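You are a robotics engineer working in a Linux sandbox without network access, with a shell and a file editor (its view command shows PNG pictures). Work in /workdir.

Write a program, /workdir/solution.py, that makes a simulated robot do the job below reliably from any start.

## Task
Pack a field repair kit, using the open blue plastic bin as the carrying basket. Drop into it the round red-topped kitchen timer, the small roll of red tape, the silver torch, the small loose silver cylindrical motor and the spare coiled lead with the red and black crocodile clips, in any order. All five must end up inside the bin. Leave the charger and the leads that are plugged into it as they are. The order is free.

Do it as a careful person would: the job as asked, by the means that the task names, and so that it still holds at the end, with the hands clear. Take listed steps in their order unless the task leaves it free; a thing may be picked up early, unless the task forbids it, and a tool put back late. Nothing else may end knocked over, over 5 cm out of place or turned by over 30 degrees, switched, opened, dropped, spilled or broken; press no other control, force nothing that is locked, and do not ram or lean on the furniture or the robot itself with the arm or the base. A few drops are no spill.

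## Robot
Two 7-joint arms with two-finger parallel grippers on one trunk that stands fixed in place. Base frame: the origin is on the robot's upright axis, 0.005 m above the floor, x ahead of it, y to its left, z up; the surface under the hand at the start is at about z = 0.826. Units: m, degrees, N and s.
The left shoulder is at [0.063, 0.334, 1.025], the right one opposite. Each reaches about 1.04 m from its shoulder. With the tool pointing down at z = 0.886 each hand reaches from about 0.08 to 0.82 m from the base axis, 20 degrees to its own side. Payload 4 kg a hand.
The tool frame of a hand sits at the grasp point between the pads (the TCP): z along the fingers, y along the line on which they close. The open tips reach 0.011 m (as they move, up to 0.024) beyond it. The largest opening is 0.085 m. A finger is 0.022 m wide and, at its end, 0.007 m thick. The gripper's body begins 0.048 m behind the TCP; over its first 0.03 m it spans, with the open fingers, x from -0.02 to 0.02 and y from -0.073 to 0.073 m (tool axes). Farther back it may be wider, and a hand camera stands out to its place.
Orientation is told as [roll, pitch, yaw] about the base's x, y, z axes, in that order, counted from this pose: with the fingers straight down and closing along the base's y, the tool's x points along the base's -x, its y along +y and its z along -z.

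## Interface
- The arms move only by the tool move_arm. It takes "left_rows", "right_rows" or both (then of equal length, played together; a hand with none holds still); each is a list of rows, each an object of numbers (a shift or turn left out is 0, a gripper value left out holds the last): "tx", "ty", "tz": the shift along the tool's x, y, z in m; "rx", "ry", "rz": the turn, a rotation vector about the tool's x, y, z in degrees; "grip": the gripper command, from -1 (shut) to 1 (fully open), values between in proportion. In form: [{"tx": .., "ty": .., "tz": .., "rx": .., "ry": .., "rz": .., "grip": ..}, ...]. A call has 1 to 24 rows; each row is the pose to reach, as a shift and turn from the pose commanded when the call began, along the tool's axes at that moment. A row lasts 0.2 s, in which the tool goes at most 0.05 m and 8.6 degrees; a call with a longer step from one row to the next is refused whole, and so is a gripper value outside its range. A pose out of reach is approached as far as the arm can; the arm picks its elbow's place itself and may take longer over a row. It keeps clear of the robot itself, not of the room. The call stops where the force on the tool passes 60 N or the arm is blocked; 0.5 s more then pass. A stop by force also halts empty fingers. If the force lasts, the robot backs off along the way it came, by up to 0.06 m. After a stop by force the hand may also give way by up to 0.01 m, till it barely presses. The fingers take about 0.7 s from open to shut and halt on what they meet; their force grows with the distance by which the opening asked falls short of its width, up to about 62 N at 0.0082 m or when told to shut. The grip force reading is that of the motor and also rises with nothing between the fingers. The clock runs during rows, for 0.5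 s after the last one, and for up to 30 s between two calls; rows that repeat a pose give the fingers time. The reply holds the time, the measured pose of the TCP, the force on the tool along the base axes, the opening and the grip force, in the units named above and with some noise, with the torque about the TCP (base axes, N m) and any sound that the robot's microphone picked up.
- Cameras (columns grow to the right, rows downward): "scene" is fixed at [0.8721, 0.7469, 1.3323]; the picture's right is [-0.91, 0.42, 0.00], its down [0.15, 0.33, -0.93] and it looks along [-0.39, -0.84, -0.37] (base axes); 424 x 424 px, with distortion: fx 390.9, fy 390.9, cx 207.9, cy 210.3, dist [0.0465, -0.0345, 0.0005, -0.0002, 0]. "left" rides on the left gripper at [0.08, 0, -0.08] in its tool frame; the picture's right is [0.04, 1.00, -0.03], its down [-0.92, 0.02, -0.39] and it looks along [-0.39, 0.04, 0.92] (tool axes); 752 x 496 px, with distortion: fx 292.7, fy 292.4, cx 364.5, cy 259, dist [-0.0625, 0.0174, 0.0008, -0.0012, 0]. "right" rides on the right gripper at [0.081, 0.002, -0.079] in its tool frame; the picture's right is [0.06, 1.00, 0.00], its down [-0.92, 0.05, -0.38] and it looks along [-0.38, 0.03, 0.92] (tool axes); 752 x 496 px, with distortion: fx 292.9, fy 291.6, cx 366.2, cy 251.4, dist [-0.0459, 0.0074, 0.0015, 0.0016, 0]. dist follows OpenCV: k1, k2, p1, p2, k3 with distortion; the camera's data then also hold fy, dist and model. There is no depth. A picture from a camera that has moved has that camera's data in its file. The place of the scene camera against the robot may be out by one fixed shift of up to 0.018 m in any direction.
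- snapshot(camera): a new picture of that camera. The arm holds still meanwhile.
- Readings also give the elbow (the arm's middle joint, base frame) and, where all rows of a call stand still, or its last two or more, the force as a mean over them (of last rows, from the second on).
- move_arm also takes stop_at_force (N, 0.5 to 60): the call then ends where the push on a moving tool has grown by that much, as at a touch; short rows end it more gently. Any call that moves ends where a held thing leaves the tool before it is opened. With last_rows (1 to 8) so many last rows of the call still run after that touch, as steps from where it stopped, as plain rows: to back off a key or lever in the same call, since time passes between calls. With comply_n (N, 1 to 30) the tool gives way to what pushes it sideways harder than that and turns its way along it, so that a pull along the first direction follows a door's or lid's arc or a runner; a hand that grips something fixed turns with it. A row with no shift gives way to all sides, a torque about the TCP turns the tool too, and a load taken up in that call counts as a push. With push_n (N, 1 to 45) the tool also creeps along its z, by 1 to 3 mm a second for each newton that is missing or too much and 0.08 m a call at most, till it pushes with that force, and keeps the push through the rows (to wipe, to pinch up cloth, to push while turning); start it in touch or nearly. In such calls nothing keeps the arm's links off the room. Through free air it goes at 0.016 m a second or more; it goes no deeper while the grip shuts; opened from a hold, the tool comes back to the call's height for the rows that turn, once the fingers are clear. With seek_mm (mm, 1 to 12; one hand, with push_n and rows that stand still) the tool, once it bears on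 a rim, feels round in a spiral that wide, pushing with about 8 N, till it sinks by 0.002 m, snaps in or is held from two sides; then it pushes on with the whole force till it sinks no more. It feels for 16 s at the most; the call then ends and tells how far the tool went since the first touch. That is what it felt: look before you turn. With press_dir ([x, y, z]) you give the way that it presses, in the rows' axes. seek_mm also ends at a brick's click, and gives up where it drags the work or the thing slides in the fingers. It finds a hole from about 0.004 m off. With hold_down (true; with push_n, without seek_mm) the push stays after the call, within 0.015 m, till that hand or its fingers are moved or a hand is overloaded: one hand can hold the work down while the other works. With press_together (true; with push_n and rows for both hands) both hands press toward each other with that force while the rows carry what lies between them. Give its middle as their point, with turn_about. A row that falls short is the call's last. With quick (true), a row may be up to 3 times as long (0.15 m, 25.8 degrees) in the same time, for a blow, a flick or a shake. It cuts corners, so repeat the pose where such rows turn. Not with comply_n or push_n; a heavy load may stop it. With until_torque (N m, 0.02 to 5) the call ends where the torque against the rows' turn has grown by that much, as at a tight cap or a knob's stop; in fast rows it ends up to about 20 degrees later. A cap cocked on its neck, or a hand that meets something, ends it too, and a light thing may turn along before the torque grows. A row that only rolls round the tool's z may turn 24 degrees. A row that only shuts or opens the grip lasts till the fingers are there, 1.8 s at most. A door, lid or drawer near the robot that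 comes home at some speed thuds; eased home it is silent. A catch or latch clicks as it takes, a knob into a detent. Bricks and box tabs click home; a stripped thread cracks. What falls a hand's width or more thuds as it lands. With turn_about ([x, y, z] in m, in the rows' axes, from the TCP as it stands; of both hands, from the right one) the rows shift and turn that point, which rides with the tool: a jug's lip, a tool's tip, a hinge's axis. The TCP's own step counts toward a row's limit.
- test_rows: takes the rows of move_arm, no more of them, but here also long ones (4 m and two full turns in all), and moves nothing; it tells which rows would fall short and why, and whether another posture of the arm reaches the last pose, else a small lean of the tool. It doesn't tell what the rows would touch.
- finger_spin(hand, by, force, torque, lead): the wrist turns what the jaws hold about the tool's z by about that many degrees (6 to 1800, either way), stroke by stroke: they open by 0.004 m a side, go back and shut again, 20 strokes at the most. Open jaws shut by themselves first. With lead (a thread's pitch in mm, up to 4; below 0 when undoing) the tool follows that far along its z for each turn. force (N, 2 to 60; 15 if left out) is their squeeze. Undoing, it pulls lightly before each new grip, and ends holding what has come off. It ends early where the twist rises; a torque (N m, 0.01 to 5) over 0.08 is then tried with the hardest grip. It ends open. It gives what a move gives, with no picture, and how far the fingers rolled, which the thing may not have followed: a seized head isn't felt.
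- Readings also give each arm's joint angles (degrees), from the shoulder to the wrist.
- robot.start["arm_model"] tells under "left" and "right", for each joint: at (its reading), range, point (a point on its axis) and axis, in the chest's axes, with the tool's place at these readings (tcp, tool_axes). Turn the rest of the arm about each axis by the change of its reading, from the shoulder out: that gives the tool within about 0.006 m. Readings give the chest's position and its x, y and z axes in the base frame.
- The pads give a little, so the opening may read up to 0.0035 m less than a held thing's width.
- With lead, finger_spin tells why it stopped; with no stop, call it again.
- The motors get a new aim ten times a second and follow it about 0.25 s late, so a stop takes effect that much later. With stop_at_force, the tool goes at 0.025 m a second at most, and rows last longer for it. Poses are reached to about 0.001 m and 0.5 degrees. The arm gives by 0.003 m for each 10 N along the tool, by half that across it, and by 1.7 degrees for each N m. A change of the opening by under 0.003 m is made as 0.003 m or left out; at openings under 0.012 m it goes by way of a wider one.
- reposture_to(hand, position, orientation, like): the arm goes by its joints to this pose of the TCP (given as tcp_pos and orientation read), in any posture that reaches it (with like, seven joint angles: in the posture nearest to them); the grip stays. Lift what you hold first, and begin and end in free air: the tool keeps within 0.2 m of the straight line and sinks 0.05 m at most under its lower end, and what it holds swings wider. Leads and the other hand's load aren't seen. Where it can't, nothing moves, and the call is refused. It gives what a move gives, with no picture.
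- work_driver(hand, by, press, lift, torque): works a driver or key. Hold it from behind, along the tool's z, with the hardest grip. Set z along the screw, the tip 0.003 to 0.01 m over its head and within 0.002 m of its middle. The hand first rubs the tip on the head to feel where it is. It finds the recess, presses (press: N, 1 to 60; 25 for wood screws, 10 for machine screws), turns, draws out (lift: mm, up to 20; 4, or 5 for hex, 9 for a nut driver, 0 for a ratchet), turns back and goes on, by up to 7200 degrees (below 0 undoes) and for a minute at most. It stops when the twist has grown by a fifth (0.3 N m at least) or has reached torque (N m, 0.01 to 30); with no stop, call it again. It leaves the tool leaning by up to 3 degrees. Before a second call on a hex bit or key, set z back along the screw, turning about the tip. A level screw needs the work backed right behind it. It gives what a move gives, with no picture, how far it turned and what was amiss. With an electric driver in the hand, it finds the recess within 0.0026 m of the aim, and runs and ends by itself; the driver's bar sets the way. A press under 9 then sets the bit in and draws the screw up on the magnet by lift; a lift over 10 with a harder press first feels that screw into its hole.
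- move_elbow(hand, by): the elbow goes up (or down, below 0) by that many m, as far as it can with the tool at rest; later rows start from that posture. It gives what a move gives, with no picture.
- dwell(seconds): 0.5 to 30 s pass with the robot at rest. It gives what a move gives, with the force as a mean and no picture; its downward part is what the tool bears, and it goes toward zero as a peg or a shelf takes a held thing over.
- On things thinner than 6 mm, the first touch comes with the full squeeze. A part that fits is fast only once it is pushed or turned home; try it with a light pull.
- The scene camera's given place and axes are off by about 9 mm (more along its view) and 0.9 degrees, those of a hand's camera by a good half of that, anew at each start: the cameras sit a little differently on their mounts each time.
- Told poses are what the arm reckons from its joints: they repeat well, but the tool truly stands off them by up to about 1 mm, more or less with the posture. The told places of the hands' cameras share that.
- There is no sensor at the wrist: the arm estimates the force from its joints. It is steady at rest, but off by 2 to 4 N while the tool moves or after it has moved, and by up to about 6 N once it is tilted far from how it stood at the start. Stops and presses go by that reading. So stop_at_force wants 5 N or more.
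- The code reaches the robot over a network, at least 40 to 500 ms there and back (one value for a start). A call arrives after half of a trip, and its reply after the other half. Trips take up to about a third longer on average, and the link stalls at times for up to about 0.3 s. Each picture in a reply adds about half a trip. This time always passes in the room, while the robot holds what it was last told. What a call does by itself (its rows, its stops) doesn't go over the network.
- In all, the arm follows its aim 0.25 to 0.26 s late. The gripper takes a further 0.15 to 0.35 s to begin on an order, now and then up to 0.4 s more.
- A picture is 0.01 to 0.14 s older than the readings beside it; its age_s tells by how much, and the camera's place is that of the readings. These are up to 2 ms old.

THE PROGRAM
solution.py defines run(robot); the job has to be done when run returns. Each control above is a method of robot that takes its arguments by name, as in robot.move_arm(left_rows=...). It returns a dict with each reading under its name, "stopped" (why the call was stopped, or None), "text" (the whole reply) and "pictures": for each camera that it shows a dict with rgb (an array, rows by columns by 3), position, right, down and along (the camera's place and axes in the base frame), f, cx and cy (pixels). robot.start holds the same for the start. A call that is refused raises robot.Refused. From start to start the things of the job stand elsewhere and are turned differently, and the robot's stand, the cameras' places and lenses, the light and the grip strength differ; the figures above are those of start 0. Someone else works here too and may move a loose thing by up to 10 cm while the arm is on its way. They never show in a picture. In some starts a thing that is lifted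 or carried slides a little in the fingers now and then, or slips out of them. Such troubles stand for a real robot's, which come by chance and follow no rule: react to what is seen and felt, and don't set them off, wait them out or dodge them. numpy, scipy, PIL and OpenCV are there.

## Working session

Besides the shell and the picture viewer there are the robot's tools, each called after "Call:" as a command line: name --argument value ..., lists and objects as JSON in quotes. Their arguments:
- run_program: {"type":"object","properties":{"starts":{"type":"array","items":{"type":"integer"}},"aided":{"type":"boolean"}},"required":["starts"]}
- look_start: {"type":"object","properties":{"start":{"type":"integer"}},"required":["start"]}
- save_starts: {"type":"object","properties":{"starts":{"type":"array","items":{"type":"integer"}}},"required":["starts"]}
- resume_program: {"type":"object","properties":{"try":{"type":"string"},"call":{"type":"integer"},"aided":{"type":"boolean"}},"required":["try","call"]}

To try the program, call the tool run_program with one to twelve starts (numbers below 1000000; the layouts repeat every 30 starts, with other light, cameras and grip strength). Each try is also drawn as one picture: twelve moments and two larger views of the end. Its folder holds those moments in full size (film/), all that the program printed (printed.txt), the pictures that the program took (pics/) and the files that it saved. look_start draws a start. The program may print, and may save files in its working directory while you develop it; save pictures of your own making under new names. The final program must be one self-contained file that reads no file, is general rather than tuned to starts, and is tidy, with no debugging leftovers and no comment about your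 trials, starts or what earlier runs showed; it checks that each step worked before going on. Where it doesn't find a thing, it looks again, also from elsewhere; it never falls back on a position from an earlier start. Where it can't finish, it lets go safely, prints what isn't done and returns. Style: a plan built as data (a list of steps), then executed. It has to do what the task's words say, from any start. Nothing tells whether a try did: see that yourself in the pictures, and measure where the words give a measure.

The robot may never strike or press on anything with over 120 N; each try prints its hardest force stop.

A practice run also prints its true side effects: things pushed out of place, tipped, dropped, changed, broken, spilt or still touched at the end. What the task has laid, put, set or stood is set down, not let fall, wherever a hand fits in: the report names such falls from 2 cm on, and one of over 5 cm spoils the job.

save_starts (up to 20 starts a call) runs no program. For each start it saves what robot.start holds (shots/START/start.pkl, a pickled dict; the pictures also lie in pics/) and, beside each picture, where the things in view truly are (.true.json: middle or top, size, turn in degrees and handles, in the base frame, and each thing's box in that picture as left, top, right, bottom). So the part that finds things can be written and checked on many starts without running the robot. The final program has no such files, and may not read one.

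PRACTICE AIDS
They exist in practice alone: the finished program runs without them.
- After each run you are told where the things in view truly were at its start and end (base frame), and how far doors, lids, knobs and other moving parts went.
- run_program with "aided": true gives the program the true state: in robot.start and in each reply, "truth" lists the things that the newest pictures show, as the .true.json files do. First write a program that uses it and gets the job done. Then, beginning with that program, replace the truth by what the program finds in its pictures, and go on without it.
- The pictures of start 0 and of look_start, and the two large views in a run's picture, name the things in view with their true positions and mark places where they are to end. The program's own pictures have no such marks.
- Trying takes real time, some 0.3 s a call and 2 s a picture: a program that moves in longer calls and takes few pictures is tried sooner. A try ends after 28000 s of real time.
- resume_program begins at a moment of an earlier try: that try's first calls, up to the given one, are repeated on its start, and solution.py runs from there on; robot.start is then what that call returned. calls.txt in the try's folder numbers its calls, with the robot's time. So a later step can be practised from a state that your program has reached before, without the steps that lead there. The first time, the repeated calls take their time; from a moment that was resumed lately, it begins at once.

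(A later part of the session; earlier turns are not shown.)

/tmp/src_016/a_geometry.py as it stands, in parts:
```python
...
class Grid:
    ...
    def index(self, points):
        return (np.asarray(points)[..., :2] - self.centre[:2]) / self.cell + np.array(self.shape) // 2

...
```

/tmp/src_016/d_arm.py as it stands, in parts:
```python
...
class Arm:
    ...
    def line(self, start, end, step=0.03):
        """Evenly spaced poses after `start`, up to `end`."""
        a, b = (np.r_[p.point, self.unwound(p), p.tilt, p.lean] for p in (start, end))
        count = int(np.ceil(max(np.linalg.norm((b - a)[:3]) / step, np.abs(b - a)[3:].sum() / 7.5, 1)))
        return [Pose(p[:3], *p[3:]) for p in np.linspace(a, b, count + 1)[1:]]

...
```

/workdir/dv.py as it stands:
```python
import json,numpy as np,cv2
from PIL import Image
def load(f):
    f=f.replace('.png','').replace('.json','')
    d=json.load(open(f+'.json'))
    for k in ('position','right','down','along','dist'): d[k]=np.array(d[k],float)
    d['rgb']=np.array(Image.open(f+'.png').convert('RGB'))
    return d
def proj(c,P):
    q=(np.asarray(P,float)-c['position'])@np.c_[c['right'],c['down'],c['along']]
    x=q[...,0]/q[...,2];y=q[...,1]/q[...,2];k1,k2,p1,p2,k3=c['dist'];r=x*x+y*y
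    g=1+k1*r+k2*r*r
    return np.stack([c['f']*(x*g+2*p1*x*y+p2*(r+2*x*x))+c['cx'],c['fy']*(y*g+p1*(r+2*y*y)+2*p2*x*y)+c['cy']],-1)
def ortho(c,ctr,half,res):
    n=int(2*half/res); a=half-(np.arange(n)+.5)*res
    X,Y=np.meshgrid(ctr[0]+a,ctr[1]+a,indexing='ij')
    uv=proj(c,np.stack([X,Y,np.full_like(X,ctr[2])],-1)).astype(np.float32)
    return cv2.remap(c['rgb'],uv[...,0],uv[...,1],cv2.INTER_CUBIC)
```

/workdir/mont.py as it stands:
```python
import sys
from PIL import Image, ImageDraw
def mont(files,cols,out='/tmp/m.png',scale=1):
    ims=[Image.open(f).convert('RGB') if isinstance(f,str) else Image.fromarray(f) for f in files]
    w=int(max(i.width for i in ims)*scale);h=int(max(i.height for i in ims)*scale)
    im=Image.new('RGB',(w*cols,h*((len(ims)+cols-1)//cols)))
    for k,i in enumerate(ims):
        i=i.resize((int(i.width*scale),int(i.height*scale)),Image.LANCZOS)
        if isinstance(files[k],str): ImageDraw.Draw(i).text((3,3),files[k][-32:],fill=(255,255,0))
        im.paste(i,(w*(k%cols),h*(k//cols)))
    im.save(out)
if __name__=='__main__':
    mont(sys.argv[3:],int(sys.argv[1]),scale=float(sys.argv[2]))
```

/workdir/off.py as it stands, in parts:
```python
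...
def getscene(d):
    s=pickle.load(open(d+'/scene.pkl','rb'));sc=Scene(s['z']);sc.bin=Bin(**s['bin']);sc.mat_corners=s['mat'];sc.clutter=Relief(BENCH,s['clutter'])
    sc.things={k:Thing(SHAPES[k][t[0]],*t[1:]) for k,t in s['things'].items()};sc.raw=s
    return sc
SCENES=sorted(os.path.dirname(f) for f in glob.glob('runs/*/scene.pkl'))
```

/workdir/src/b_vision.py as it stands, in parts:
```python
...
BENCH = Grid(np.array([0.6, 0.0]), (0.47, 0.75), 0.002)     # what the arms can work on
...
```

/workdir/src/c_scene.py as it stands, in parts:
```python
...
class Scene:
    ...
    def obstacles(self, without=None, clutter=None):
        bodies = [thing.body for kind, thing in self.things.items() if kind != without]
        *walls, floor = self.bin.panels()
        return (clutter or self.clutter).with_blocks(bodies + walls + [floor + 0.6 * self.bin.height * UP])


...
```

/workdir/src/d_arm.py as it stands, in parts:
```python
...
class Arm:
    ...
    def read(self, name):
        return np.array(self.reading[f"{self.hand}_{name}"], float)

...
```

```bash
cd /workdir && cat src/f_job.py; cat src/x_log.py src/y_stress.py src/y_wall.py
```

```text
# ---------------------------------------------------------------- the job

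# Where each hand looks from in a sweep: x, y to its own side, height against the start, heading, tilt.
SWEEP = [(0.33, 0.30, 0.0, 0, 20), (0.50, 0.26, 0.0, 0, 20), (0.62, 0.30, -0.02, 0, 20),
         (0.62, 0.22, -0.04, 28, 15), (0.62, 0.16, -0.06, 55, 8), (0.70, 0.12, -0.06, -10, 42),
         (0.66, 0.08, -0.05, -32, 25), (0.62, 0.08, -0.06, -60, 10), (0.56, 0.08, -0.06, -88, 5),
         (0.36, 0.04, 0.0, -20, 20)]
BIN_PLAY = 0.038            # how far the bin may be pushed, once, and still be in its place
FAR_DOUBT = 0.14            # by which a fit from a sweep may fall short and still earn a closer look
ON_BENCH, IN_HAND, LET_GO, PACKED = "on the bench", "in the hand", "let go", "packed"


@dataclass
class Item:
    """How far one thing of the kit has got, and what its failed tries have taught."""
    kind: str
    state: str = ON_BENCH
    guesses: list = field(default_factory=list)     # where it may lie, most likely first
    decoys: list = field(default_factory=list)      # other things that look somewhat like it
    doubt: float = 0.0                              # by which its fit may fall short
    doubted: Thing = None                           # where the hand last missed it on its way down
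    upset: bool = False                             # it may lie on another face
    failed_grasps: list = field(default_factory=list)
    margin: float = 0.004                           # kept from the bin's walls
    arm: Arm = None
    thing: Thing = None                             # as it lay when it was gripped
    grasp: Grasp = None
    left_at: np.ndarray = None                      # where it last left the hand


def bench_height(views, arms, high):
    """Calibrates each hand's camera on its own views of a sweep; gives the height of the mat."""
    heights = []
    for arm in arms:
        own = [view for view in views if view.mount is arm.mount]
        arm.mount[:] = 0
        z, misfit = calibrate(own, arm.mount, rough_bench_height(own[:3], high - np.arange(0.2, 0.5, 0.004)))
        if misfit > 0.0008:
            raise Setback(f"the {arm.hand} camera's pictures do not agree")
        heights.append(z)
        for view in own:
            view.mask_hand()
    if np.ptp(heights) > 0.006:
        raise Setback("the cameras do not agree on the bench's height")
    return float(np.mean(heights))


class Job:
    """The steps of the plan, and what they have found out so far."""

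    def __init__(self, robot):
        self.robot = robot
        self.arms = [Arm(robot, hand) for hand in ("left", "right")]
        self.high = float(np.mean([arm.pose.point[2] for arm in self.arms]))
        self.items = {kind: Item(kind) for kind in SHAPES}
        self.sweep_shifts = itertools.cycle([(0, 0), (-0.03, 0.05), (-0.05, -0.03)])
        self.scene = None
        self.bin_reference = None       # the fixed camera's view as the bin was last measured
        self.bin_pushed = False

    # ---- moving and looking

    def home(self, arm):
        return Pose(np.array([0.36, arm.side * 0.56, self.high]), arm.side * 20, 15)

    def nearest_arm(self, point):
        return min(self.arms, key=lambda arm: apart(arm.shoulder, point))

    def park(self, arm):
        home = self.home(arm)
        if np.linalg.norm(arm.pose.point - home.point) > 0.02:
            arm.go(plan_route(arm, home, self.scene) if self.scene else [home])
        if arm.wound_up:
            arm.reposture(home)

    def travel(self, arm, goal):
        """Goes to a pose. Where it has to come down near anything, it does so slowly and stops at a touch."""
        for other in self.arms:
            if other is not arm or arm.wound_up:
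                self.park(other)
        route = plan_route(arm, goal, self.scene)
        arm.go(route)
        if route[-1].point[2] > goal.point[2] + 0.002:
            arm.go([goal], step=0.008, stop_at_force=10)

    def look_at(self, arm, target, distance, aside=0):
        self.travel(arm, plan_view(arm, target, distance, aside, self.scene))
        return arm.look()

    def look_from_afar(self):
        return View(self.robot.snapshot(camera="scene")["pictures"]["scene"], np.zeros(6))

    def sweep(self):
        """Views of the whole bench from both hands."""
        forward, outward = next(self.sweep_shifts)
        views = []
        for arm in self.arms:
            self.park(arm)
        for arm in self.arms:
            for x, y, rise, heading, tilt in SWEEP:
                point = np.array([x + forward, arm.side * (y + outward), self.high + rise])
                arm.go([Pose(point, arm.side * heading, tilt)])
                views.append(arm.look())
            self.park(arm)
        return views

    # ---- the bin

    def measure_bin(self, arm):
        """Finds the bin and its contents from above. A load hides the middle of the picture."""
        scene, self.bin_reference = self.scene, None
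        for distance in (0.36, 0.38, 0.44):
            target, reference = scene.bin.centre, self.look_from_afar()
            views = [self.look_at(arm, target, distance, aside) for aside in ([0] if arm.load is None else [25, -25])]
            box = find_bin(views, scene)
            scene.bin = box or replace(scene.bin, centre=(rough_bin(views, scene) or scene.bin).centre)
            if box and apart(box.centre, target) < 0.03:
                scene.contents, self.bin_reference = find_contents(views, box), reference
                return
        raise Setback("the bin was not found")

    def bin_in_place(self):
        return self.bin_reference and not bin_shifted(self.scene.bin, self.bin_reference, self.look_from_afar())

    def make_room(self, thing):
        """Pushes the bin a little away from a thing that lies too near it to be gripped."""
        box, slack = self.scene.bin, 0.008
        side, out = box.facing(thing.centre)
        arm, pose = plan_straddle(self.arms, box, side, -(BIN_PLAY + slack) * out)
        arm.set_opening(0.02 + 2 * slack)
        self.travel(arm, pose)
        if not self.bin_in_place():
            raise Setback("the bin is no longer where it was seen")
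        self.scene.bin, self.bin_reference, self.bin_pushed = replace(box, centre=box.centre - BIN_PLAY * out), None, True
        arm.follow([pose.moved(-(BIN_PLAY + slack) * out)], step=0.004, stop_at_force=15)
        arm.go([arm.pose.moved(slack * out)], step=0.004)

    # ---- finding a thing

    def candidates(self, item, views, grid, doubt):
        """Where the item may be. What is new on the bench has to fit less well."""
        new = strays(item.kind, views, self.scene, grid) if item.upset else []
        found = [thing for thing in sightings(item.kind, views, self.scene, grid)
                 if thing.certainty > -doubt - 0.15 * thing.near(new, 0.015)]
        return [thing for thing in found + new if not thing.near(item.decoys, 0.01)]

    def arm_for(self, item, thing, favoured=None):
        """The arm that grips the thing best, or None if neither reaches it."""
        obstacles = self.scene.obstacles(without=item.kind)
        costs = {arm: grasp.cost + 3 * apart(thing.centre, arm.shoulder) - 1.5 * (arm is favoured) for arm in self.arms
                 if (grasp := plan_grasp(arm, thing, obstacles, self.scene.bin, item.failed_grasps))}
        return min(costs, key=costs.get, default=None)

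    def examine(self, item, guess):
        """Looks for the item round a guess. Gives a view from above it, or None if it isn't there."""
        arm = self.arm_for(item, guess)
        for _ in range(4):
            if arm is None:
                return None
            view = self.look_at(arm, guess.centre, 0.2 + 0.6 * guess.size[0])
            found = self.candidates(item, [view], Grid(guess.centre, (0.2, 0.2), 0.002), item.doubt)
            if not found:
                return None
            self.scene.things[item.kind] = found[0]
            item.arm = self.arm_for(item, found[0], favoured=arm)
            if item.arm is arm and apart(found[0].centre, guess.centre) < 0.025:
                return view
            arm, guess = item.arm, found[0]
        return None

    def search(self, item, guesses):
        return next((view for guess in guesses if (view := self.examine(item, guess))), None)

    def locate(self, item):
        """Looks where the item was last seen, then where it may be, then all over the bench."""
        view = self.search(item, [thing for thing in [self.scene.things.get(item.kind)] if thing] + item.guesses[1:])
        if view is None:
            item.guesses = self.candidates(item, self.sweep(), BENCH, item.doubt + FAR_DOUBT)
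            view = self.search(item, item.guesses)
        return view

    # ---- handling a thing

    def pick(self, item):
        if not self.bin_in_place():
            self.measure_bin(self.nearest_arm(self.scene.bin.centre))
        view = self.locate(item)
        if view is None:
            item.doubt = min(item.doubt + 0.04, 0.12)
            raise Setback("it was not found within reach")
        scene, arm, thing = self.scene, item.arm, self.scene.things[item.kind]
        clutter = find_clutter([view], scene, Grid(thing.centre, (0.2, 0.2), 0.001))
        obstacles = scene.obstacles(item.kind, clutter)
        grasp = plan_grasp(arm, thing, obstacles, scene.bin, item.failed_grasps)
        if grasp.blocked and not self.bin_pushed:
            self.make_room(thing)
            raise Setback("it lay too near the bin")
        self.approach(item, thing, grasp)
        arm.set_opening(0)
        if not 0.6 * grasp.width < arm.opening < grasp.width + 0.008:
            item.failed_grasps.append(grasp)
            item.upset = True
            raise Setback("the grip missed")
        arm.load = (thing.body - arm.pose.point) @ arm.pose.axes
        if item.thing is None:
            item.decoys = [guess for guess in item.guesses[1:] if apart(guess.centre, thing.centre) > 0.03]
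        item.state, item.thing, item.grasp, item.guesses = IN_HAND, scene.things.pop(item.kind), grasp, []
        arm.go(plan_exit(arm, thing, grasp, obstacles, scene.bin), step=0.007, stop_at_force=20)

    def approach(self, item, thing, grasp):
        """Brings the open fingers down round the thing, feeling for a touch and checking that it is still there."""
        arm = item.arm
        arm.set_opening(grasp.opening)
        self.travel(arm, grasp.pose.moved((thing.size[2] - thing.shape.tip_height + 0.012) * UP))
        self.check_place(item, thing)
        touched = arm.follow([grasp.pose], step=0.005, stop_at_force=8)
        self.check_place(item, thing)
        if touched and arm.pose.point[2] - grasp.pose.point[2] > 0.3 * thing.size[2] * (1 + len(item.failed_grasps)):
            item.failed_grasps.append(grasp)
            raise Setback("the fingers met something on the way down")

    def check_place(self, item, thing):
        """The view from above has the last word: a place that it has borne out is not doubted twice."""
        borne_out = item.doubted and apart(item.doubted.centre, thing.centre) < 0.004
        if not borne_out and not still_there(thing, item.arm.look(), self.scene):
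            item.doubted = thing
            raise Setback("it is no longer seen at its place")

    def deliver(self, item):
        scene, arm = self.scene, item.arm
        if not self.bin_in_place():
            self.measure_bin(arm)
        pose = plan_release(arm, item.thing.shape, UP @ item.grasp.pose.axes, scene, item.margin)
        self.travel(arm, over_rim(arm, pose, scene.bin))
        if not self.bin_in_place():
            raise Setback("the bin is no longer where it was seen")
        touched = arm.follow([pose], step=0.008, stop_at_force=7)
        height = arm.pose.carry(arm.load)[:, 2].min() - scene.z
        if not self.bin_in_place() or (touched and height > FRONT_SHARE * scene.bin.height - 0.02 + 3 * item.margin):
            item.margin += 0.003
            self.bin_reference = None
            raise Setback("the way into the bin was not as seen")
        self.let_go(item)

    def let_go(self, item):
        arm = item.arm
        item.state, item.left_at, arm.load = LET_GO, arm.pose.carry(arm.load).mean(axis=0), None
        self.free_hand(arm)

    def free_hand(self, arm):
        """Loosens the fingers, lifts them clear of everything and opens them."""
        if arm.squeezing:
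            arm.set_opening(arm.opening + RELEASE_PLAY)
        arm.follow(plan_route(arm, arm.pose, self.scene), step=0.015)
        arm.set_opening(FULL_OPENING)

    def confirm(self, item):
        """Sees whether a thing that has left the hand lies in the bin; it may be hidden by what else is there."""
        scene, before = self.scene, ndimage.binary_dilation(self.scene.contents, disc(1))
        outside = scene.bin.gaps(item.left_at).max()
        if outside < 0.08:
            self.measure_bin(item.arm)
            added = (scene.contents & ~before).sum() * BIN_GRID.cell ** 2
            if added > (1e-4 if outside < -0.015 else 0.25 * np.prod(item.thing.size[:2])):
                item.state = PACKED
                return
        scene.things[item.kind], item.upset = replace(item.thing, centre=at_height(item.left_at, scene.z)), True
        if outside < 0 and self.locate(item) is None:
            item.state = PACKED
            del scene.things[item.kind]
            return
        item.state = ON_BENCH
        raise Setback("it left the hand and is not in the bin")

    def put_back(self, item):
        arm, pose = item.arm, item.grasp.pose
        self.travel(arm, pose.moved(0.03 * UP))
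        arm.follow([pose], step=0.005, stop_at_force=7)
        self.scene.things[item.kind] = item.thing
        self.let_go(item)
        item.state = ON_BENCH

    def settle(self, kind):
        """Frees the hands after a setback. Only a thing of the given kind stays in the hand."""
        for item in self.items.values():
            if item.state == IN_HAND:
                item.arm.set_opening(0)
                if item.arm.empty:
                    self.let_go(item)
                elif item.kind != kind:
                    self.put_back(item)
        for arm in self.arms:
            if self.scene and arm.load is None and arm.opening < FULL_OPENING - 0.003:
                self.free_hand(arm)

    # ---- steps of the plan

    def survey(self):
        """Calibrates the hands' cameras and maps the bench."""
        for arm in self.arms:
            if self.scene:
                self.park(arm)
            arm.reposture(self.home(arm))
        self.bin_reference, views = self.look_from_afar(), self.sweep()
        scene = Scene(bench_height(views, self.arms, self.high))
        scene.bin = rough_bin(views, scene)
        if scene.bin is None:
            raise Setback("the bin was not found")
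        self.scene = scene
        views += [self.look_at(self.nearest_arm(scene.bin.centre), scene.bin.centre, far) for far in (0.46, 0.36)]
        box = find_bin(views, Scene(scene.z))
        if box is None or not self.bin_in_place():
            raise Setback("the bin could not be measured")
        scene.bin = box
        scene.mat_corners = find_mat(views, scene)
        for item in self.items.values():
            item.guesses = self.candidates(item, views, BENCH, FAR_DOUBT)
        scene.things = {item.kind: item.guesses[0] for item in self.items.values() if item.guesses}
        scene.clutter = find_clutter(views, scene, BENCH)

    def pack(self, kind):
        """Takes one thing from wherever it has got to into the bin."""
        item, actions = self.items[kind], {ON_BENCH: self.pick, IN_HAND: self.deliver, LET_GO: self.confirm}
        while item.state != PACKED:
            actions[item.state](item)

    def review(self):
        """Looks the bench over for anything that has come out of the bin again."""
        views = self.sweep()
        for item in self.items.values():
            if item.state == PACKED:
                item.doubt, item.upset = 0.0, False
                if self.search(item, self.candidates(item, views, BENCH, FAR_DOUBT)):
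                    item.state = ON_BENCH

    def withdraw(self):
        for arm in self.arms:
            self.park(arm)


@dataclass
class Step:
    action: str             # a method of Job
    tries: int
    kind: str = None
    vital: bool = False     # without it, the later steps can't be taken


PLAN = [Step("survey", 3, vital=True),
        *(Step("pack", 7, kind) for kind in SHAPES),
        Step("review", 2),
        *(Step("pack", 3, kind) for kind in SHAPES),
        Step("withdraw", 3)]


def attempt(job, step):
    """Tries a step until it has worked; tells whether it has."""
    arguments = [step.kind] if step.kind else []
    for _ in range(step.tries):
        try:
            job.settle(step.kind)
            getattr(job, step.action)(*arguments)
            return True
        except (Setback, job.robot.Refused) as trouble:
            print(step.action, *arguments, "-", trouble)
    return False


def run(robot):
    job = Job(robot)
    for step in PLAN:
        if not attempt(job, step) and step.vital:
            break
    missing = [item.kind for item in job.items.values() if item.state != PACKED]
    print(f"Not done, not in the bin: {', '.join(missing)}." if missing else "All five things are in the bin.")




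import pickle as _pk, time as _time, sys as _sys
_LOG=[];_T={};_EV=[]
_NAMES=dict(timer='kitchen timer',tape='insulating tape',torch='torch',motor='spare flywheel motor',lead='crocodile clip lead',bin='parts bin')
def _where():
    f=_sys._getframe(2);o=[];k=''
    while f:
        if type(f.f_locals.get('self')).__name__=='Job' and f.f_code.co_name[0]!='<':
            o.append(f.f_code.co_name);k=k or f.f_locals.get('kind') or getattr(f.f_locals.get('item'),'kind','')
        f=f.f_back
    return k+':'+'<'.join(o[:3])
class _Rob:
    def __init__(s,r): s.r=r;s.start=r.start;s.Refused=r.Refused;s.n=0;s.f=open('log.txt','w');s.pos={}
    def __getattr__(s,name):
        def call(**k):
            s.n+=1
            rep=getattr(s.r,name)(**k);s.last=rep
            h='left' if 'left_rows' in k else 'right' if 'right_rows' in k else k.get('hand') or k.get('camera')
            line='%3d %s %s %s'%(s.n,name[:4],h,_where())
            if name!='snapshot':
                line+=' J%s t%.0f p%s o%.4f g%.0f F%s %s'%(','.join('%d'%j for j in rep[h+'_joint angles']),rep['t'],np.round(rep[h+'_tcp_pos'],3).tolist(),rep[h+'_opening'],rep[h+'_gripper_force'],np.round(rep[h+'_force'],1).tolist(),'STOP '+str(rep['stopped']) if rep['stopped'] else '')
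            for t in rep.get('truth') or []:
                _T[t['name']]=t
                if t['name'] in _NAMES.values():
                    old=s.pos.get(t['name'])
                    if old is not None and np.linalg.norm(np.array(old)-t['centre'])>.004: line+='\n        ~ %s %s yaw%s tilt%s'%(t['name'],t['centre'],t['yaw'],t['tilt'])
                    if old is None or np.linalg.norm(np.array(old)-t['centre'])>.004: s.pos[t['name']]=t['centre']
            s.f.write(line+'\n');s.f.flush()
            return rep
        return call
_look=Arm.look
def _look2(self):
    v=_look(self)
    _LOG.append(dict(hand=self.hand,tag=_where(),n=self.robot.n,pos=v.told_place,point=self.pose.point,axes=self.pose.axes,opening=self.opening,load=self.load,mount=self.mount,truth=self.robot.last.get('truth'),t=self.reading['t']))
    _pk.dump(_LOG,open('views.pkl','wb'))
    return v
Arm.look=_look2
_R=[]
def _note(*a): _R[0].f.write('    # '+' '.join(map(str,a))+'\n');_R[0].f.flush()
def _th(t): return '(%s a%.0f s%.2f f%.2f)'%(np.round(t.centre[:2],3).tolist(),wrap(t.angle),t.scale,t.fit)
def _po(p): return '(%s h%.0f t%.0f l%.0f)'%(np.round(p.point,3).tolist(),wrap(p.heading),p.tilt,p.lean)
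def _bx(b): return b and '(%s a%.1f %.3f %.3f %.3f)'%(np.round(b.centre,3).tolist(),wrap(b.angle),b.length,b.width,b.height)
def _spy(name,show,skip=()):
    f=globals()[name]
    def g(*a,**k):
        r=f(*a,**k)
        if _sys._getframe(1).f_code.co_name not in skip: _note(name,show(r,*a))
        return r
    globals()[name]=g
_spy('sightings',lambda r,k,*a:k+' '+' '.join(map(_th,r[:3])))
_spy('fine_fit',lambda r,*a:_th(r),('sightings','<listcomp>'))
_spy('plan_grasp',lambda r,a,*x:a.hand+(' %s w%.3f o%.3f c%.1f %s'%(_po(r.pose),r.width,r.opening,r.cost,'BLOCKED'*r.blocked) if r else ' none'))
_spy('plan_release',lambda r,*a:_po(r))
_spy('find_bin',lambda r,*a:_bx(r))
_spy('strays',lambda r,k,*a:k+' '+' '.join(map(_th,r[:3])))
_spy('bin_shifted',lambda r,*a:r)
def _st(r,t,v,s):
    c=Closeup(t,[v],s);return '%s %.2f %.2f seen %.2f bench %.2f'%(r,t.fit,c.fit(t,.05),c.mean('seen',t,t.shape.marks[0][2]),c.mean('bench',t,t.shape.marks[0][2]))
_spy('still_there',_st)
_spy('find_contents',lambda r,*a:r.sum())
_spy('calibrate',lambda r,v,m,z:'%.4f %.5f %s'%(*r,np.round(m*1000,1)))
_run=run
def run(robot):
    _R.append(_Rob(robot));_run(_R[0])


_rng=np.random.default_rng(0);_done={}
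_follow=Arm.follow
def _follow2(self,waypoints,step=0.03,**o):
    w=_where();k=w.split(':')[0]
    if self.load is not None and 'travel<deliver' in w and k not in _done:
        _done[k]=1
        rng=np.random.default_rng(int(abs(self.pose.point[1])*1e5)+len(_done))
        poses=self.path(waypoints,step)
        n=int(rng.integers(2,max(3,len(poses)-3)))
        _follow(self,poses[:n],step)
        _note('INJECT slip',k,n,len(poses))
        here=self.pose;rows=[]
        for pose in poses[n:n+4]:
            turn=Rotation.from_matrix(here.axes.T@pose.axes).as_rotvec(degrees=True)
            rows.append(dict(zip(("tx","ty","tz","rx","ry","rz"),np.r_[(pose.point-here.point)@here.axes,turn].tolist()),grip=min(1,2*(self.opening+.025)/.085-1)))
        self.reading=self.robot.move_arm(**{self.hand+'_rows':rows})
        _follow(self,[self.pose.moved(.03*UP)],.03)
        self.set_opening(0)
        raise Setback('injected slip')
    return _follow(self,waypoints,step,**o)
Arm.follow=_follow2


_done={}
_deliver=Job.deliver
def _deliver2(self,item):
    if item.kind not in _done and not self.bin_pushed and item.kind in ("timer","lead","motor"):
        _done[item.kind]=1
        arm,box=item.arm,self.scene.bin
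        rng=np.random.default_rng(int(abs(arm.pose.point[1])*1e5)+len(_done))
        side=np.sign(box.to_local(box.centre+[1,0,0])[1])
        turn=wrap(box.angle-item.thing.angle,180)+rng.uniform(-6,6) if item.kind in('torch','lead') else 0
        ps=[replace(arm.pose,heading=arm.pose.heading+turn+k) for k in (0,180)]
        p=min(ps,key=lambda p:abs(wrap(p.heading-arm.outward(box.centre))))
        L=box.to_local(p.carry(arm.load))
        p=p.moved(about_z(box.angle)@[rng.uniform(-.04,.04)-L[:,0].mean(),side*(box.width/2+.006-(side*L[:,1]).min()),0])
        ob=self.scene.obstacles().grown(.004)
        p=p.moved((max(ob.overlap(p.carry(hand_points(round(min(arm.opening+.012,.085),3)))).max(),ob.overlap(p.carry(arm.body())).max())+.004)*UP)
        self.travel(arm,p)
        _note('INJECT wall',item.kind)
        self.let_go(item)
        return
    _deliver(self,item)
Job.deliver=_deliver2
```

```bash
cd /workdir && for f in ed.py ev.py lg.sh sv.py off.py t12.py t21.py t22.py; do echo "=== $f"; cat $f; done; ls runs
```

```text
=== ed.py
def sub(f,a,b):
    f={'a':'src/a_geometry.py','b':'src/b_vision.py','c':'src/c_scene.py','d':'src/d_arm.py','e':'src/e_plan.py','f':'src/f_job.py','x':'src/x_log.py'}.get(f,f)
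    s=open(f).read();assert s.count(a)==1,(f,a,s.count(a));open(f,'w').write(s.replace(a,b))
=== ev.py
import sys,glob,pickle,re,numpy as np
N=dict(torch='torch',timer='kitchen timer',tape='insulating tape',lead='crocodile clip lead',motor='spare flywheel motor')
for d in sorted(sum((glob.glob('runs/'+a+'*') for a in sys.argv[1].split(',')),[]),key=lambda d:int(d.split('start')[1])):
    L=pickle.load(open(d+'/views.pkl','rb'));T={};z0=None
    for l in L:
        T.update({t['name']:t for t in l['truth'] or []})
        if z0 is None and N['timer'] in T: z0=T[N['timer']]['foot_top_z'][0]
    o=d[5:];log=open(d+'/log.txt').read()
    if T:
        b=T['parts bin'];a=np.radians(b['yaw']);R=np.array([[np.cos(a),-np.sin(a)],[np.sin(a),np.cos(a)]])
        for k,n in N.items():
            t=T[n];p=(np.array(t['centre'])-b['centre'])[:2]@R
            ok=(np.abs(p)<np.array(b['size'][:2])/2).all() and t['foot_top_z'][1]<b['foot_top_z'][1]
            o+=' %s%s z%d t%d'%(k[:2],'' if ok else ' OUT',1000*(t['centre'][2]-b['foot_top_z'][0]),t['tilt'])
        o+=' | dz '+','.join('%.1f'%(1000*(float(z)-z0)) for z in re.findall(r'calibrate (\S+)',log))
    J=np.array([list(map(int,j.split(','))) for j in re.findall(r' J(\S+)',log)])
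    print(o,'| J',np.abs(J).max(0),'stops',log.count('STOP'),'shift',log.count('bin_shifted True'),'sweeps',log.count('snap left')and len(re.findall(r'snap left \S*:sweep',log))//10)
    for m in re.findall(r'snap \S+ (\w+):.*\n((?: +~.*\n)*) +# still_there (False.*)',log): print('    ',m[0],m[2])
=== lg.sh
# lg.sh run from to
awk -v a=$2 -v b=$3 '/^ *[0-9]+ /{n=$1} n>=a&&n<=b' runs/$1/log.txt | grep -v "snap scene\|bin_shifted False" | sed -E 's/ J[-0-9,]+//; s/(STOP stopped in row [0-9]+).*hand\):( .{22}).*/\1\2/; s/<[a-z_]+ / /; s/, /,/g' | cut -c1-150
=== sv.py
# sv.py run regex cols scale [mask]: show views whose "n tag" matches
exec(open('off.py').read())
import re
o=[]
for d in sys.argv[1].split(','):
  V,T=getrun(glob.glob('runs/'+d)[0])
  for v in V:
    s='%d %s'%(v.log['n'],v.tag)
    if re.search(sys.argv[2],s):
        im=v.rgb.copy()
        if len(sys.argv)>5: im[cv2.morphologyEx(v.clear.astype(np.uint8),cv2.MORPH_GRADIENT,disc(1))>0]=(255,255,0)
        cv2.putText(im,d[-7:]+' '+s,(4,22),0,.8,(255,255,0),2);o.append(im)
mont(o,int(sys.argv[3]),scale=float(sys.argv[4]))
=== off.py
import glob,json,pickle,time,sys,os
exec(''.join(open(f).read() for f in sorted(glob.glob('src/[a-w]_*.py'))))
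from dv import load
from mont import mont
np.set_printoptions(precision=4,suppress=True,linewidth=200)
NAMES=dict(timer='kitchen timer',tape='insulating tape',torch='torch',motor='spare flywheel motor',lead='crocodile clip lead',bin='parts bin')
def getrun(d):
    L=pickle.load(open(d+'/views.pkl','rb'))
    files=sorted((f for f in glob.glob(d+'/pics/*.png') if '/000_' not in f and 'scene' not in f),key=lambda f:int(os.path.basename(f).split('_')[0]))
    V=[];T={}
    for f,l in zip(files,L):
        b=[p for n,p in hand_parts(l['opening']) if n!='camera']+([l['load']] if l['load'] is not None else [])
        v=View(load(f),l['mount'],[p@l['axes'].T+l['point'] for p in b]);assert np.allclose(v.told_place,l['pos'],atol=2e-4),(f,v.told_place,l['pos'])
        v.tag=l['tag'];v.hand=l['hand'];v.file=f;v.log=l
        v.seen={t['name']:t for t in l['truth'] or []}
        T={**T,**v.seen};v.T=T
        V.append(v)
    return V,T
RUNS=sorted(glob.glob('runs/00[56]_*'),key=lambda d:int(d.split('start')[1]))
REF=dict(lead=.08,torch=.178,motor=.036,tape=.061,timer=.064)
OFF=dict(lead=138.5,torch=0,motor=0)
def err(k,th,t):
    c=np.array(t['centre'])
    if k=='motor': c=c+direction(t['yaw'])*.0045*t['size'][0]/REF[k]
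    return '%4.1f/%3d/%+3d%%/%.2f'%(apart(th.centre,c)*1000,wrap(th.angle-t['yaw']-OFF[k]) if k in OFF else 0,100*(th.scale*REF[k]/t['size'][0]-1),th.fit)
def berr(b,t):
    if b is None: return 'None'
    return 'd%.1f a%.1f L%+.1f W%+.1f H%+.1f'%(apart(b.centre,t['centre'])*1000,wrap(b.angle-t['yaw']-90,180),(b.length-t['size'][1])*1000,(b.width-t['size'][0])*1000,(b.rim_z-t['foot_top_z'][1])*1000)
def getscene(d):
    s=pickle.load(open(d+'/scene.pkl','rb'));sc=Scene(s['z']);sc.bin=Bin(**s['bin']);sc.mat_corners=s['mat'];sc.clutter=Relief(BENCH,s['clutter'])
    sc.things={k:Thing(SHAPES[k][t[0]],*t[1:]) for k,t in s['things'].items()};sc.raw=s
    return sc
SCENES=sorted(os.path.dirname(f) for f in glob.glob('runs/*/scene.pkl'))
=== t12.py
exec(open('off.py').read())
o=[]
for d in sorted(glob.glob('runs/00[78]_*')):
    V,T=getrun(d)
    S=[v for v in V if 'survey' in v.tag]
    z=S[-1].T['parts bin']['foot_top_z'][0]+0.002
    sc=Scene(z);sc.bin=find_bin(S,sc)
    print(d,berr(sc.bin,S[-1].T['parts bin']))
    if sc.bin is None: continue
    W=[v for v in V if 'look_at<deliver' in v.tag and v.log['load'] is None]
    for v in (W[:4]):
        b=find_bin([v],sc)
        print('  ',v.tag,berr(b,v.T['parts bin']))
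        if b is None: continue
        c=find_contents([v],b)
        P=b.to_base(BIN_GRID.points(0.025))
        im=np.dstack([v.sample(v.rgb[...,k],P) for k in range(3)]).astype(np.uint8)
        h=bin_relief(b,c).heights
        hm=cv2.applyColorMap(np.clip(h/0.12*255,0,255).astype(np.uint8),cv2.COLORMAP_JET)[...,::-1]
        s=np.s_[170-68:170+68,150-44:150+44]
        o.append(np.hstack([im[s],hm[s]]))
mont(o,8,scale=1.3)
=== t21.py
# lead exit plans
exec(open('off.py').read())
class R: start=pickle.load(open('shots/0/start.pkl','rb'))
for d in SCENES:
    V,T=getrun(d);sc=getscene(d)
    v=next(v for v in V[20:] if v.tag.startswith('lead'))
    th=sightings('lead',[v],sc,Grid(sc.things['lead'].centre,(.2,.2),.002))[0];sc.things={'lead':th,'motor':sc.things['motor']}
    ob=sc.obstacles('lead',find_clutter([v],sc,Grid(th.centre,(.2,.2),.001)))
    class A(Arm): pose=None;opening=None
    arm=A(R,v.hand);t0=time.time();g=plan_grasp(arm,th,ob,sc.bin,[]);t0=time.time()-t0;arm.pose=g.pose.moved(.002*UP);arm.opening=g.width;arm.load=(th.body-arm.pose.point)@arm.pose.axes
    w=plan_exit(arm,th,g,ob,sc.bin);e=arm.eased(w[1])
    print(d[5:],v.hand,'c%.1f t%d l%d'%(g.cost,g.pose.tilt,g.pose.lean),'draw %.3f'%apart(w[0].point,w[1].point),'eased t%d l%d dz%.3f'%(e.tilt,e.lean,e.point[2]-w[1].point[2]),arm.reaches(e),'%.1fs'%t0)
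=== t22.py
# charger's wires before/after
exec(open('off.py').read())
o=[];p=[]
for d in sorted(sum((glob.glob('runs/'+a+'*') for a in sys.argv[1].split(',')),[])):
    V,T=getrun(d);t=V[19].T[NAMES['lead']];g=Grid(np.array(t['centre'])-[.02,-.01,0],(.12,.12),.0009)
    for W,l in ((V[:20],o),(V[-20:],p)):
        v=min(W,key=lambda v:apart(v.place,t['centre']))
        im=np.ascontiguousarray(v.top(g,t['centre'][2])[0][::-1,::-1]);cv2.putText(im,d[5:],(4,16),0,.55,(255,255,0),2);l.append(im)
mont([x for ab in zip(o,p) for x in ab],6,scale=.9)
002_start0
003_start0
004_start0
005_start3
005_start4
006_start1
006_start10
006_start11
006_start14
006_start18
006_start19
006_start5
006_start6
006_start7
006_start9
007_start0
007_start1
008_start2
008_start3
008_start4
008_start5
008_start6
008_start7
009_start4
010_start7
012_start3
012_start7
012_start8
012_start9
013_start7
014_start10
014_start11
014_start12
014_start13
014_start14
014_start7
015_start15
015_start16
015_start17
015_start18
015_start19
015_start34
015_start40
015_start43
016_start2
016_start35
016_start36
016_start4
017_start4
017_start5
017_start6
018_start11
018_start4
018_start6
019_start13
019_start15
019_start19
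019_start36
019_start8
020_start13
020_start15
020_start36
020_start8
```

```bash
cd /workdir && sh lg.sh 020_start36 140 162; cat runs/020_start36/printed.txt
```

```text
140 move right tape:travel<approach t305 p[0.64,-0.362,0.914] o0.0851 g0 F[-0.8,-0.6,0.6] 
141 snap right tape:check_place<approach<pick
    # still_there True 0.97 0.90 seen 1.00 bench 0.00
142 move right tape:approach<pick t308 p[0.641,-0.36,0.882] o0.0851 g0 F[-1.8,-1.6,0.6] 
143 snap right tape:check_place<approach<pick
    # still_there True 0.97 0.81 seen 0.89 bench 0.00
144 move right tape:pick t311 p[0.641,-0.36,0.883] o0.0704 g79 F[-1.8,-2.0,2.9] 
145 move right tape:pick t313 p[0.64,-0.361,0.909] o0.0704 g80 F[-1.6,-2.7,-1.9] 
        ~ insulating tape [0.642,-0.361,0.899] yaw38.0 tilt0
    # plan_release ([0.387,-0.142,0.922] h-57 t10 l0)
147 move right tape:travel<deliver t319 p[0.492,-0.235,1.036] o0.0691 g72 F[-0.4,-2.7,-1.7] 
        ~ insulating tape [0.493,-0.235,1.027] yaw9.0 tilt0
    # INJECT slip tape 11 16
148 move right tape:travel<deliver t321 p[0.408,-0.159,1.036] o0.0848 g0 F[-0.9,-2.6,-0.5] 
        ~ insulating tape [0.471,-0.391,0.87] yaw-6.0 tilt0
149 move right tape:travel<deliver t322 p[0.409,-0.16,1.066] o0.0848 g0 F[-0.9,-2.6,-0.3] 
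150 move right tape:travel<deliver t325 p[0.409,-0.16,1.066] o0.0000 g60 F[-0.6,-2.2,-1.1] 
151 move right tape:settle t326 p[0.409,-0.16,1.066] o0.0000 g60 F[-0.5,-2.3,-1.1] 
152 move right tape:free_hand<let_go t328 p[0.409,-0.16,1.066] o0.0120 g0 F[-0.6,-2.3,-1.0] 
153 move right tape:free_hand<let_go t329 p[0.409,-0.16,1.066] o0.0120 g0 F[-0.5,-2.2,-1.1] 
154 move right tape:free_hand<let_go t331 p[0.409,-0.16,1.066] o0.0848 g0 F[-0.7,-2.2,-1.0] 
156 move right tape:travel<look_at t335 p[0.351,-0.142,1.127] o0.0848 g0 F[-0.3,-0.7,-1.0] 
157 snap right tape:look_at<measure_bin<confirm
    # find_bin ([0.401,-0.11,0.862] a12.6 0.244 0.159 0.128)
    # find_contents 2788
    # plan_grasp left ([0.831,0.017,0.886] h31 t45 l-6) w0.041 o0.053 c35.5 
    # plan_grasp right ([0.835,0.016,0.885] h51 t35 l0) w0.039 o0.061 c2.9 
159 move right lead:travel<look_at t341 p[0.75,-0.035,1.017] o0.0848 g0 F[-2.4,-1.1,-0.1] 
160 snap right lead:look_at<examine<search
    # sightings lead ([0.825,-0.003] a51 s1.04 f0.83) ([0.821,-0.003] a52 s1.01 f0.65) ([0.767,0.067] a-92 s0.81 f0.37)
    # plan_grasp left ([0.832,0.015,0.886] h31 t45 l-6) w0.039 o0.051 c28.5 
    # plan_grasp right ([0.836,0.014,0.885] h51 t35 l0) w0.037 o0.059 c2.8 
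    # plan_grasp right ([0.836,0.014,0.885] h51 t35 l0) w0.037 o0.059 c2.8 
161 move right lead:approach<pick t345 p[0.75,-0.035,1.017] o0.0600 g0 F[-2.4,-1.0,-0.2] 
162 move right lead:travel<approach t347 p[0.836,0.014,0.931] o0.0600 g0 F[-1.2,-0.3,0.4] 
pack torch - injected slip
pack torch - it left the hand and is not in the bin
pack timer - injected slip
pack tape - injected slip
pack lead - injected slip
pack lead - it left the hand and is not in the bin
pack lead - it was not found within reach
pack lead - it was not found within reach
pack lead - it was not found within reach
pack lead - it was not found within reach
pack lead - it was not found within reach
pack motor - injected slip
pack motor - it left the hand and is not in the bin
pack motor - it is no longer seen at its place
pack tape - stopped in row 7 (right hand): the held thing left the tool; the commanded pose is now the measured one
pack tape - it left the hand and is not in the bin
pack lead - it was not found within reach
pack lead - it was not found within reach
pack lead - it was not found within reach
Not done, not in the bin: lead.
```

```bash
cd /workdir && cat > t23.py <<'EOF'
# clutter maps with straight carrying paths
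exec(open('off.py').read())
o=[];done=set()
for d in SCENES:
    k=int(d.split('start')[1])%30
    if k in done: continue
    done.add(k)
    sc=getscene(d)
    h=sc.obstacles().heights-sc.z
    im=np.ascontiguousarray(cv2.applyColorMap(np.clip(h/0.08*255,0,255).astype(np.uint8),cv2.COLORMAP_JET)[...,::-1]);im[h<.002]=255
    for kind,t in sc.things.items():
        a,b=(tuple(np.round(BENCH.index(p)[::-1]).astype(int).tolist()) for p in (t.centre,sc.bin.centre))
        cv2.line(im,a,b,(0,0,0),2)
    im=np.ascontiguousarray(im[::-1,::-1][:440,90:660]);cv2.putText(im,d[5:],(4,26),0,1,(255,0,0),2)
    o.append(im)
print(len(o));mont(o[:12],4,scale=.6)
EOF
python t23.py
```

```text
16
```

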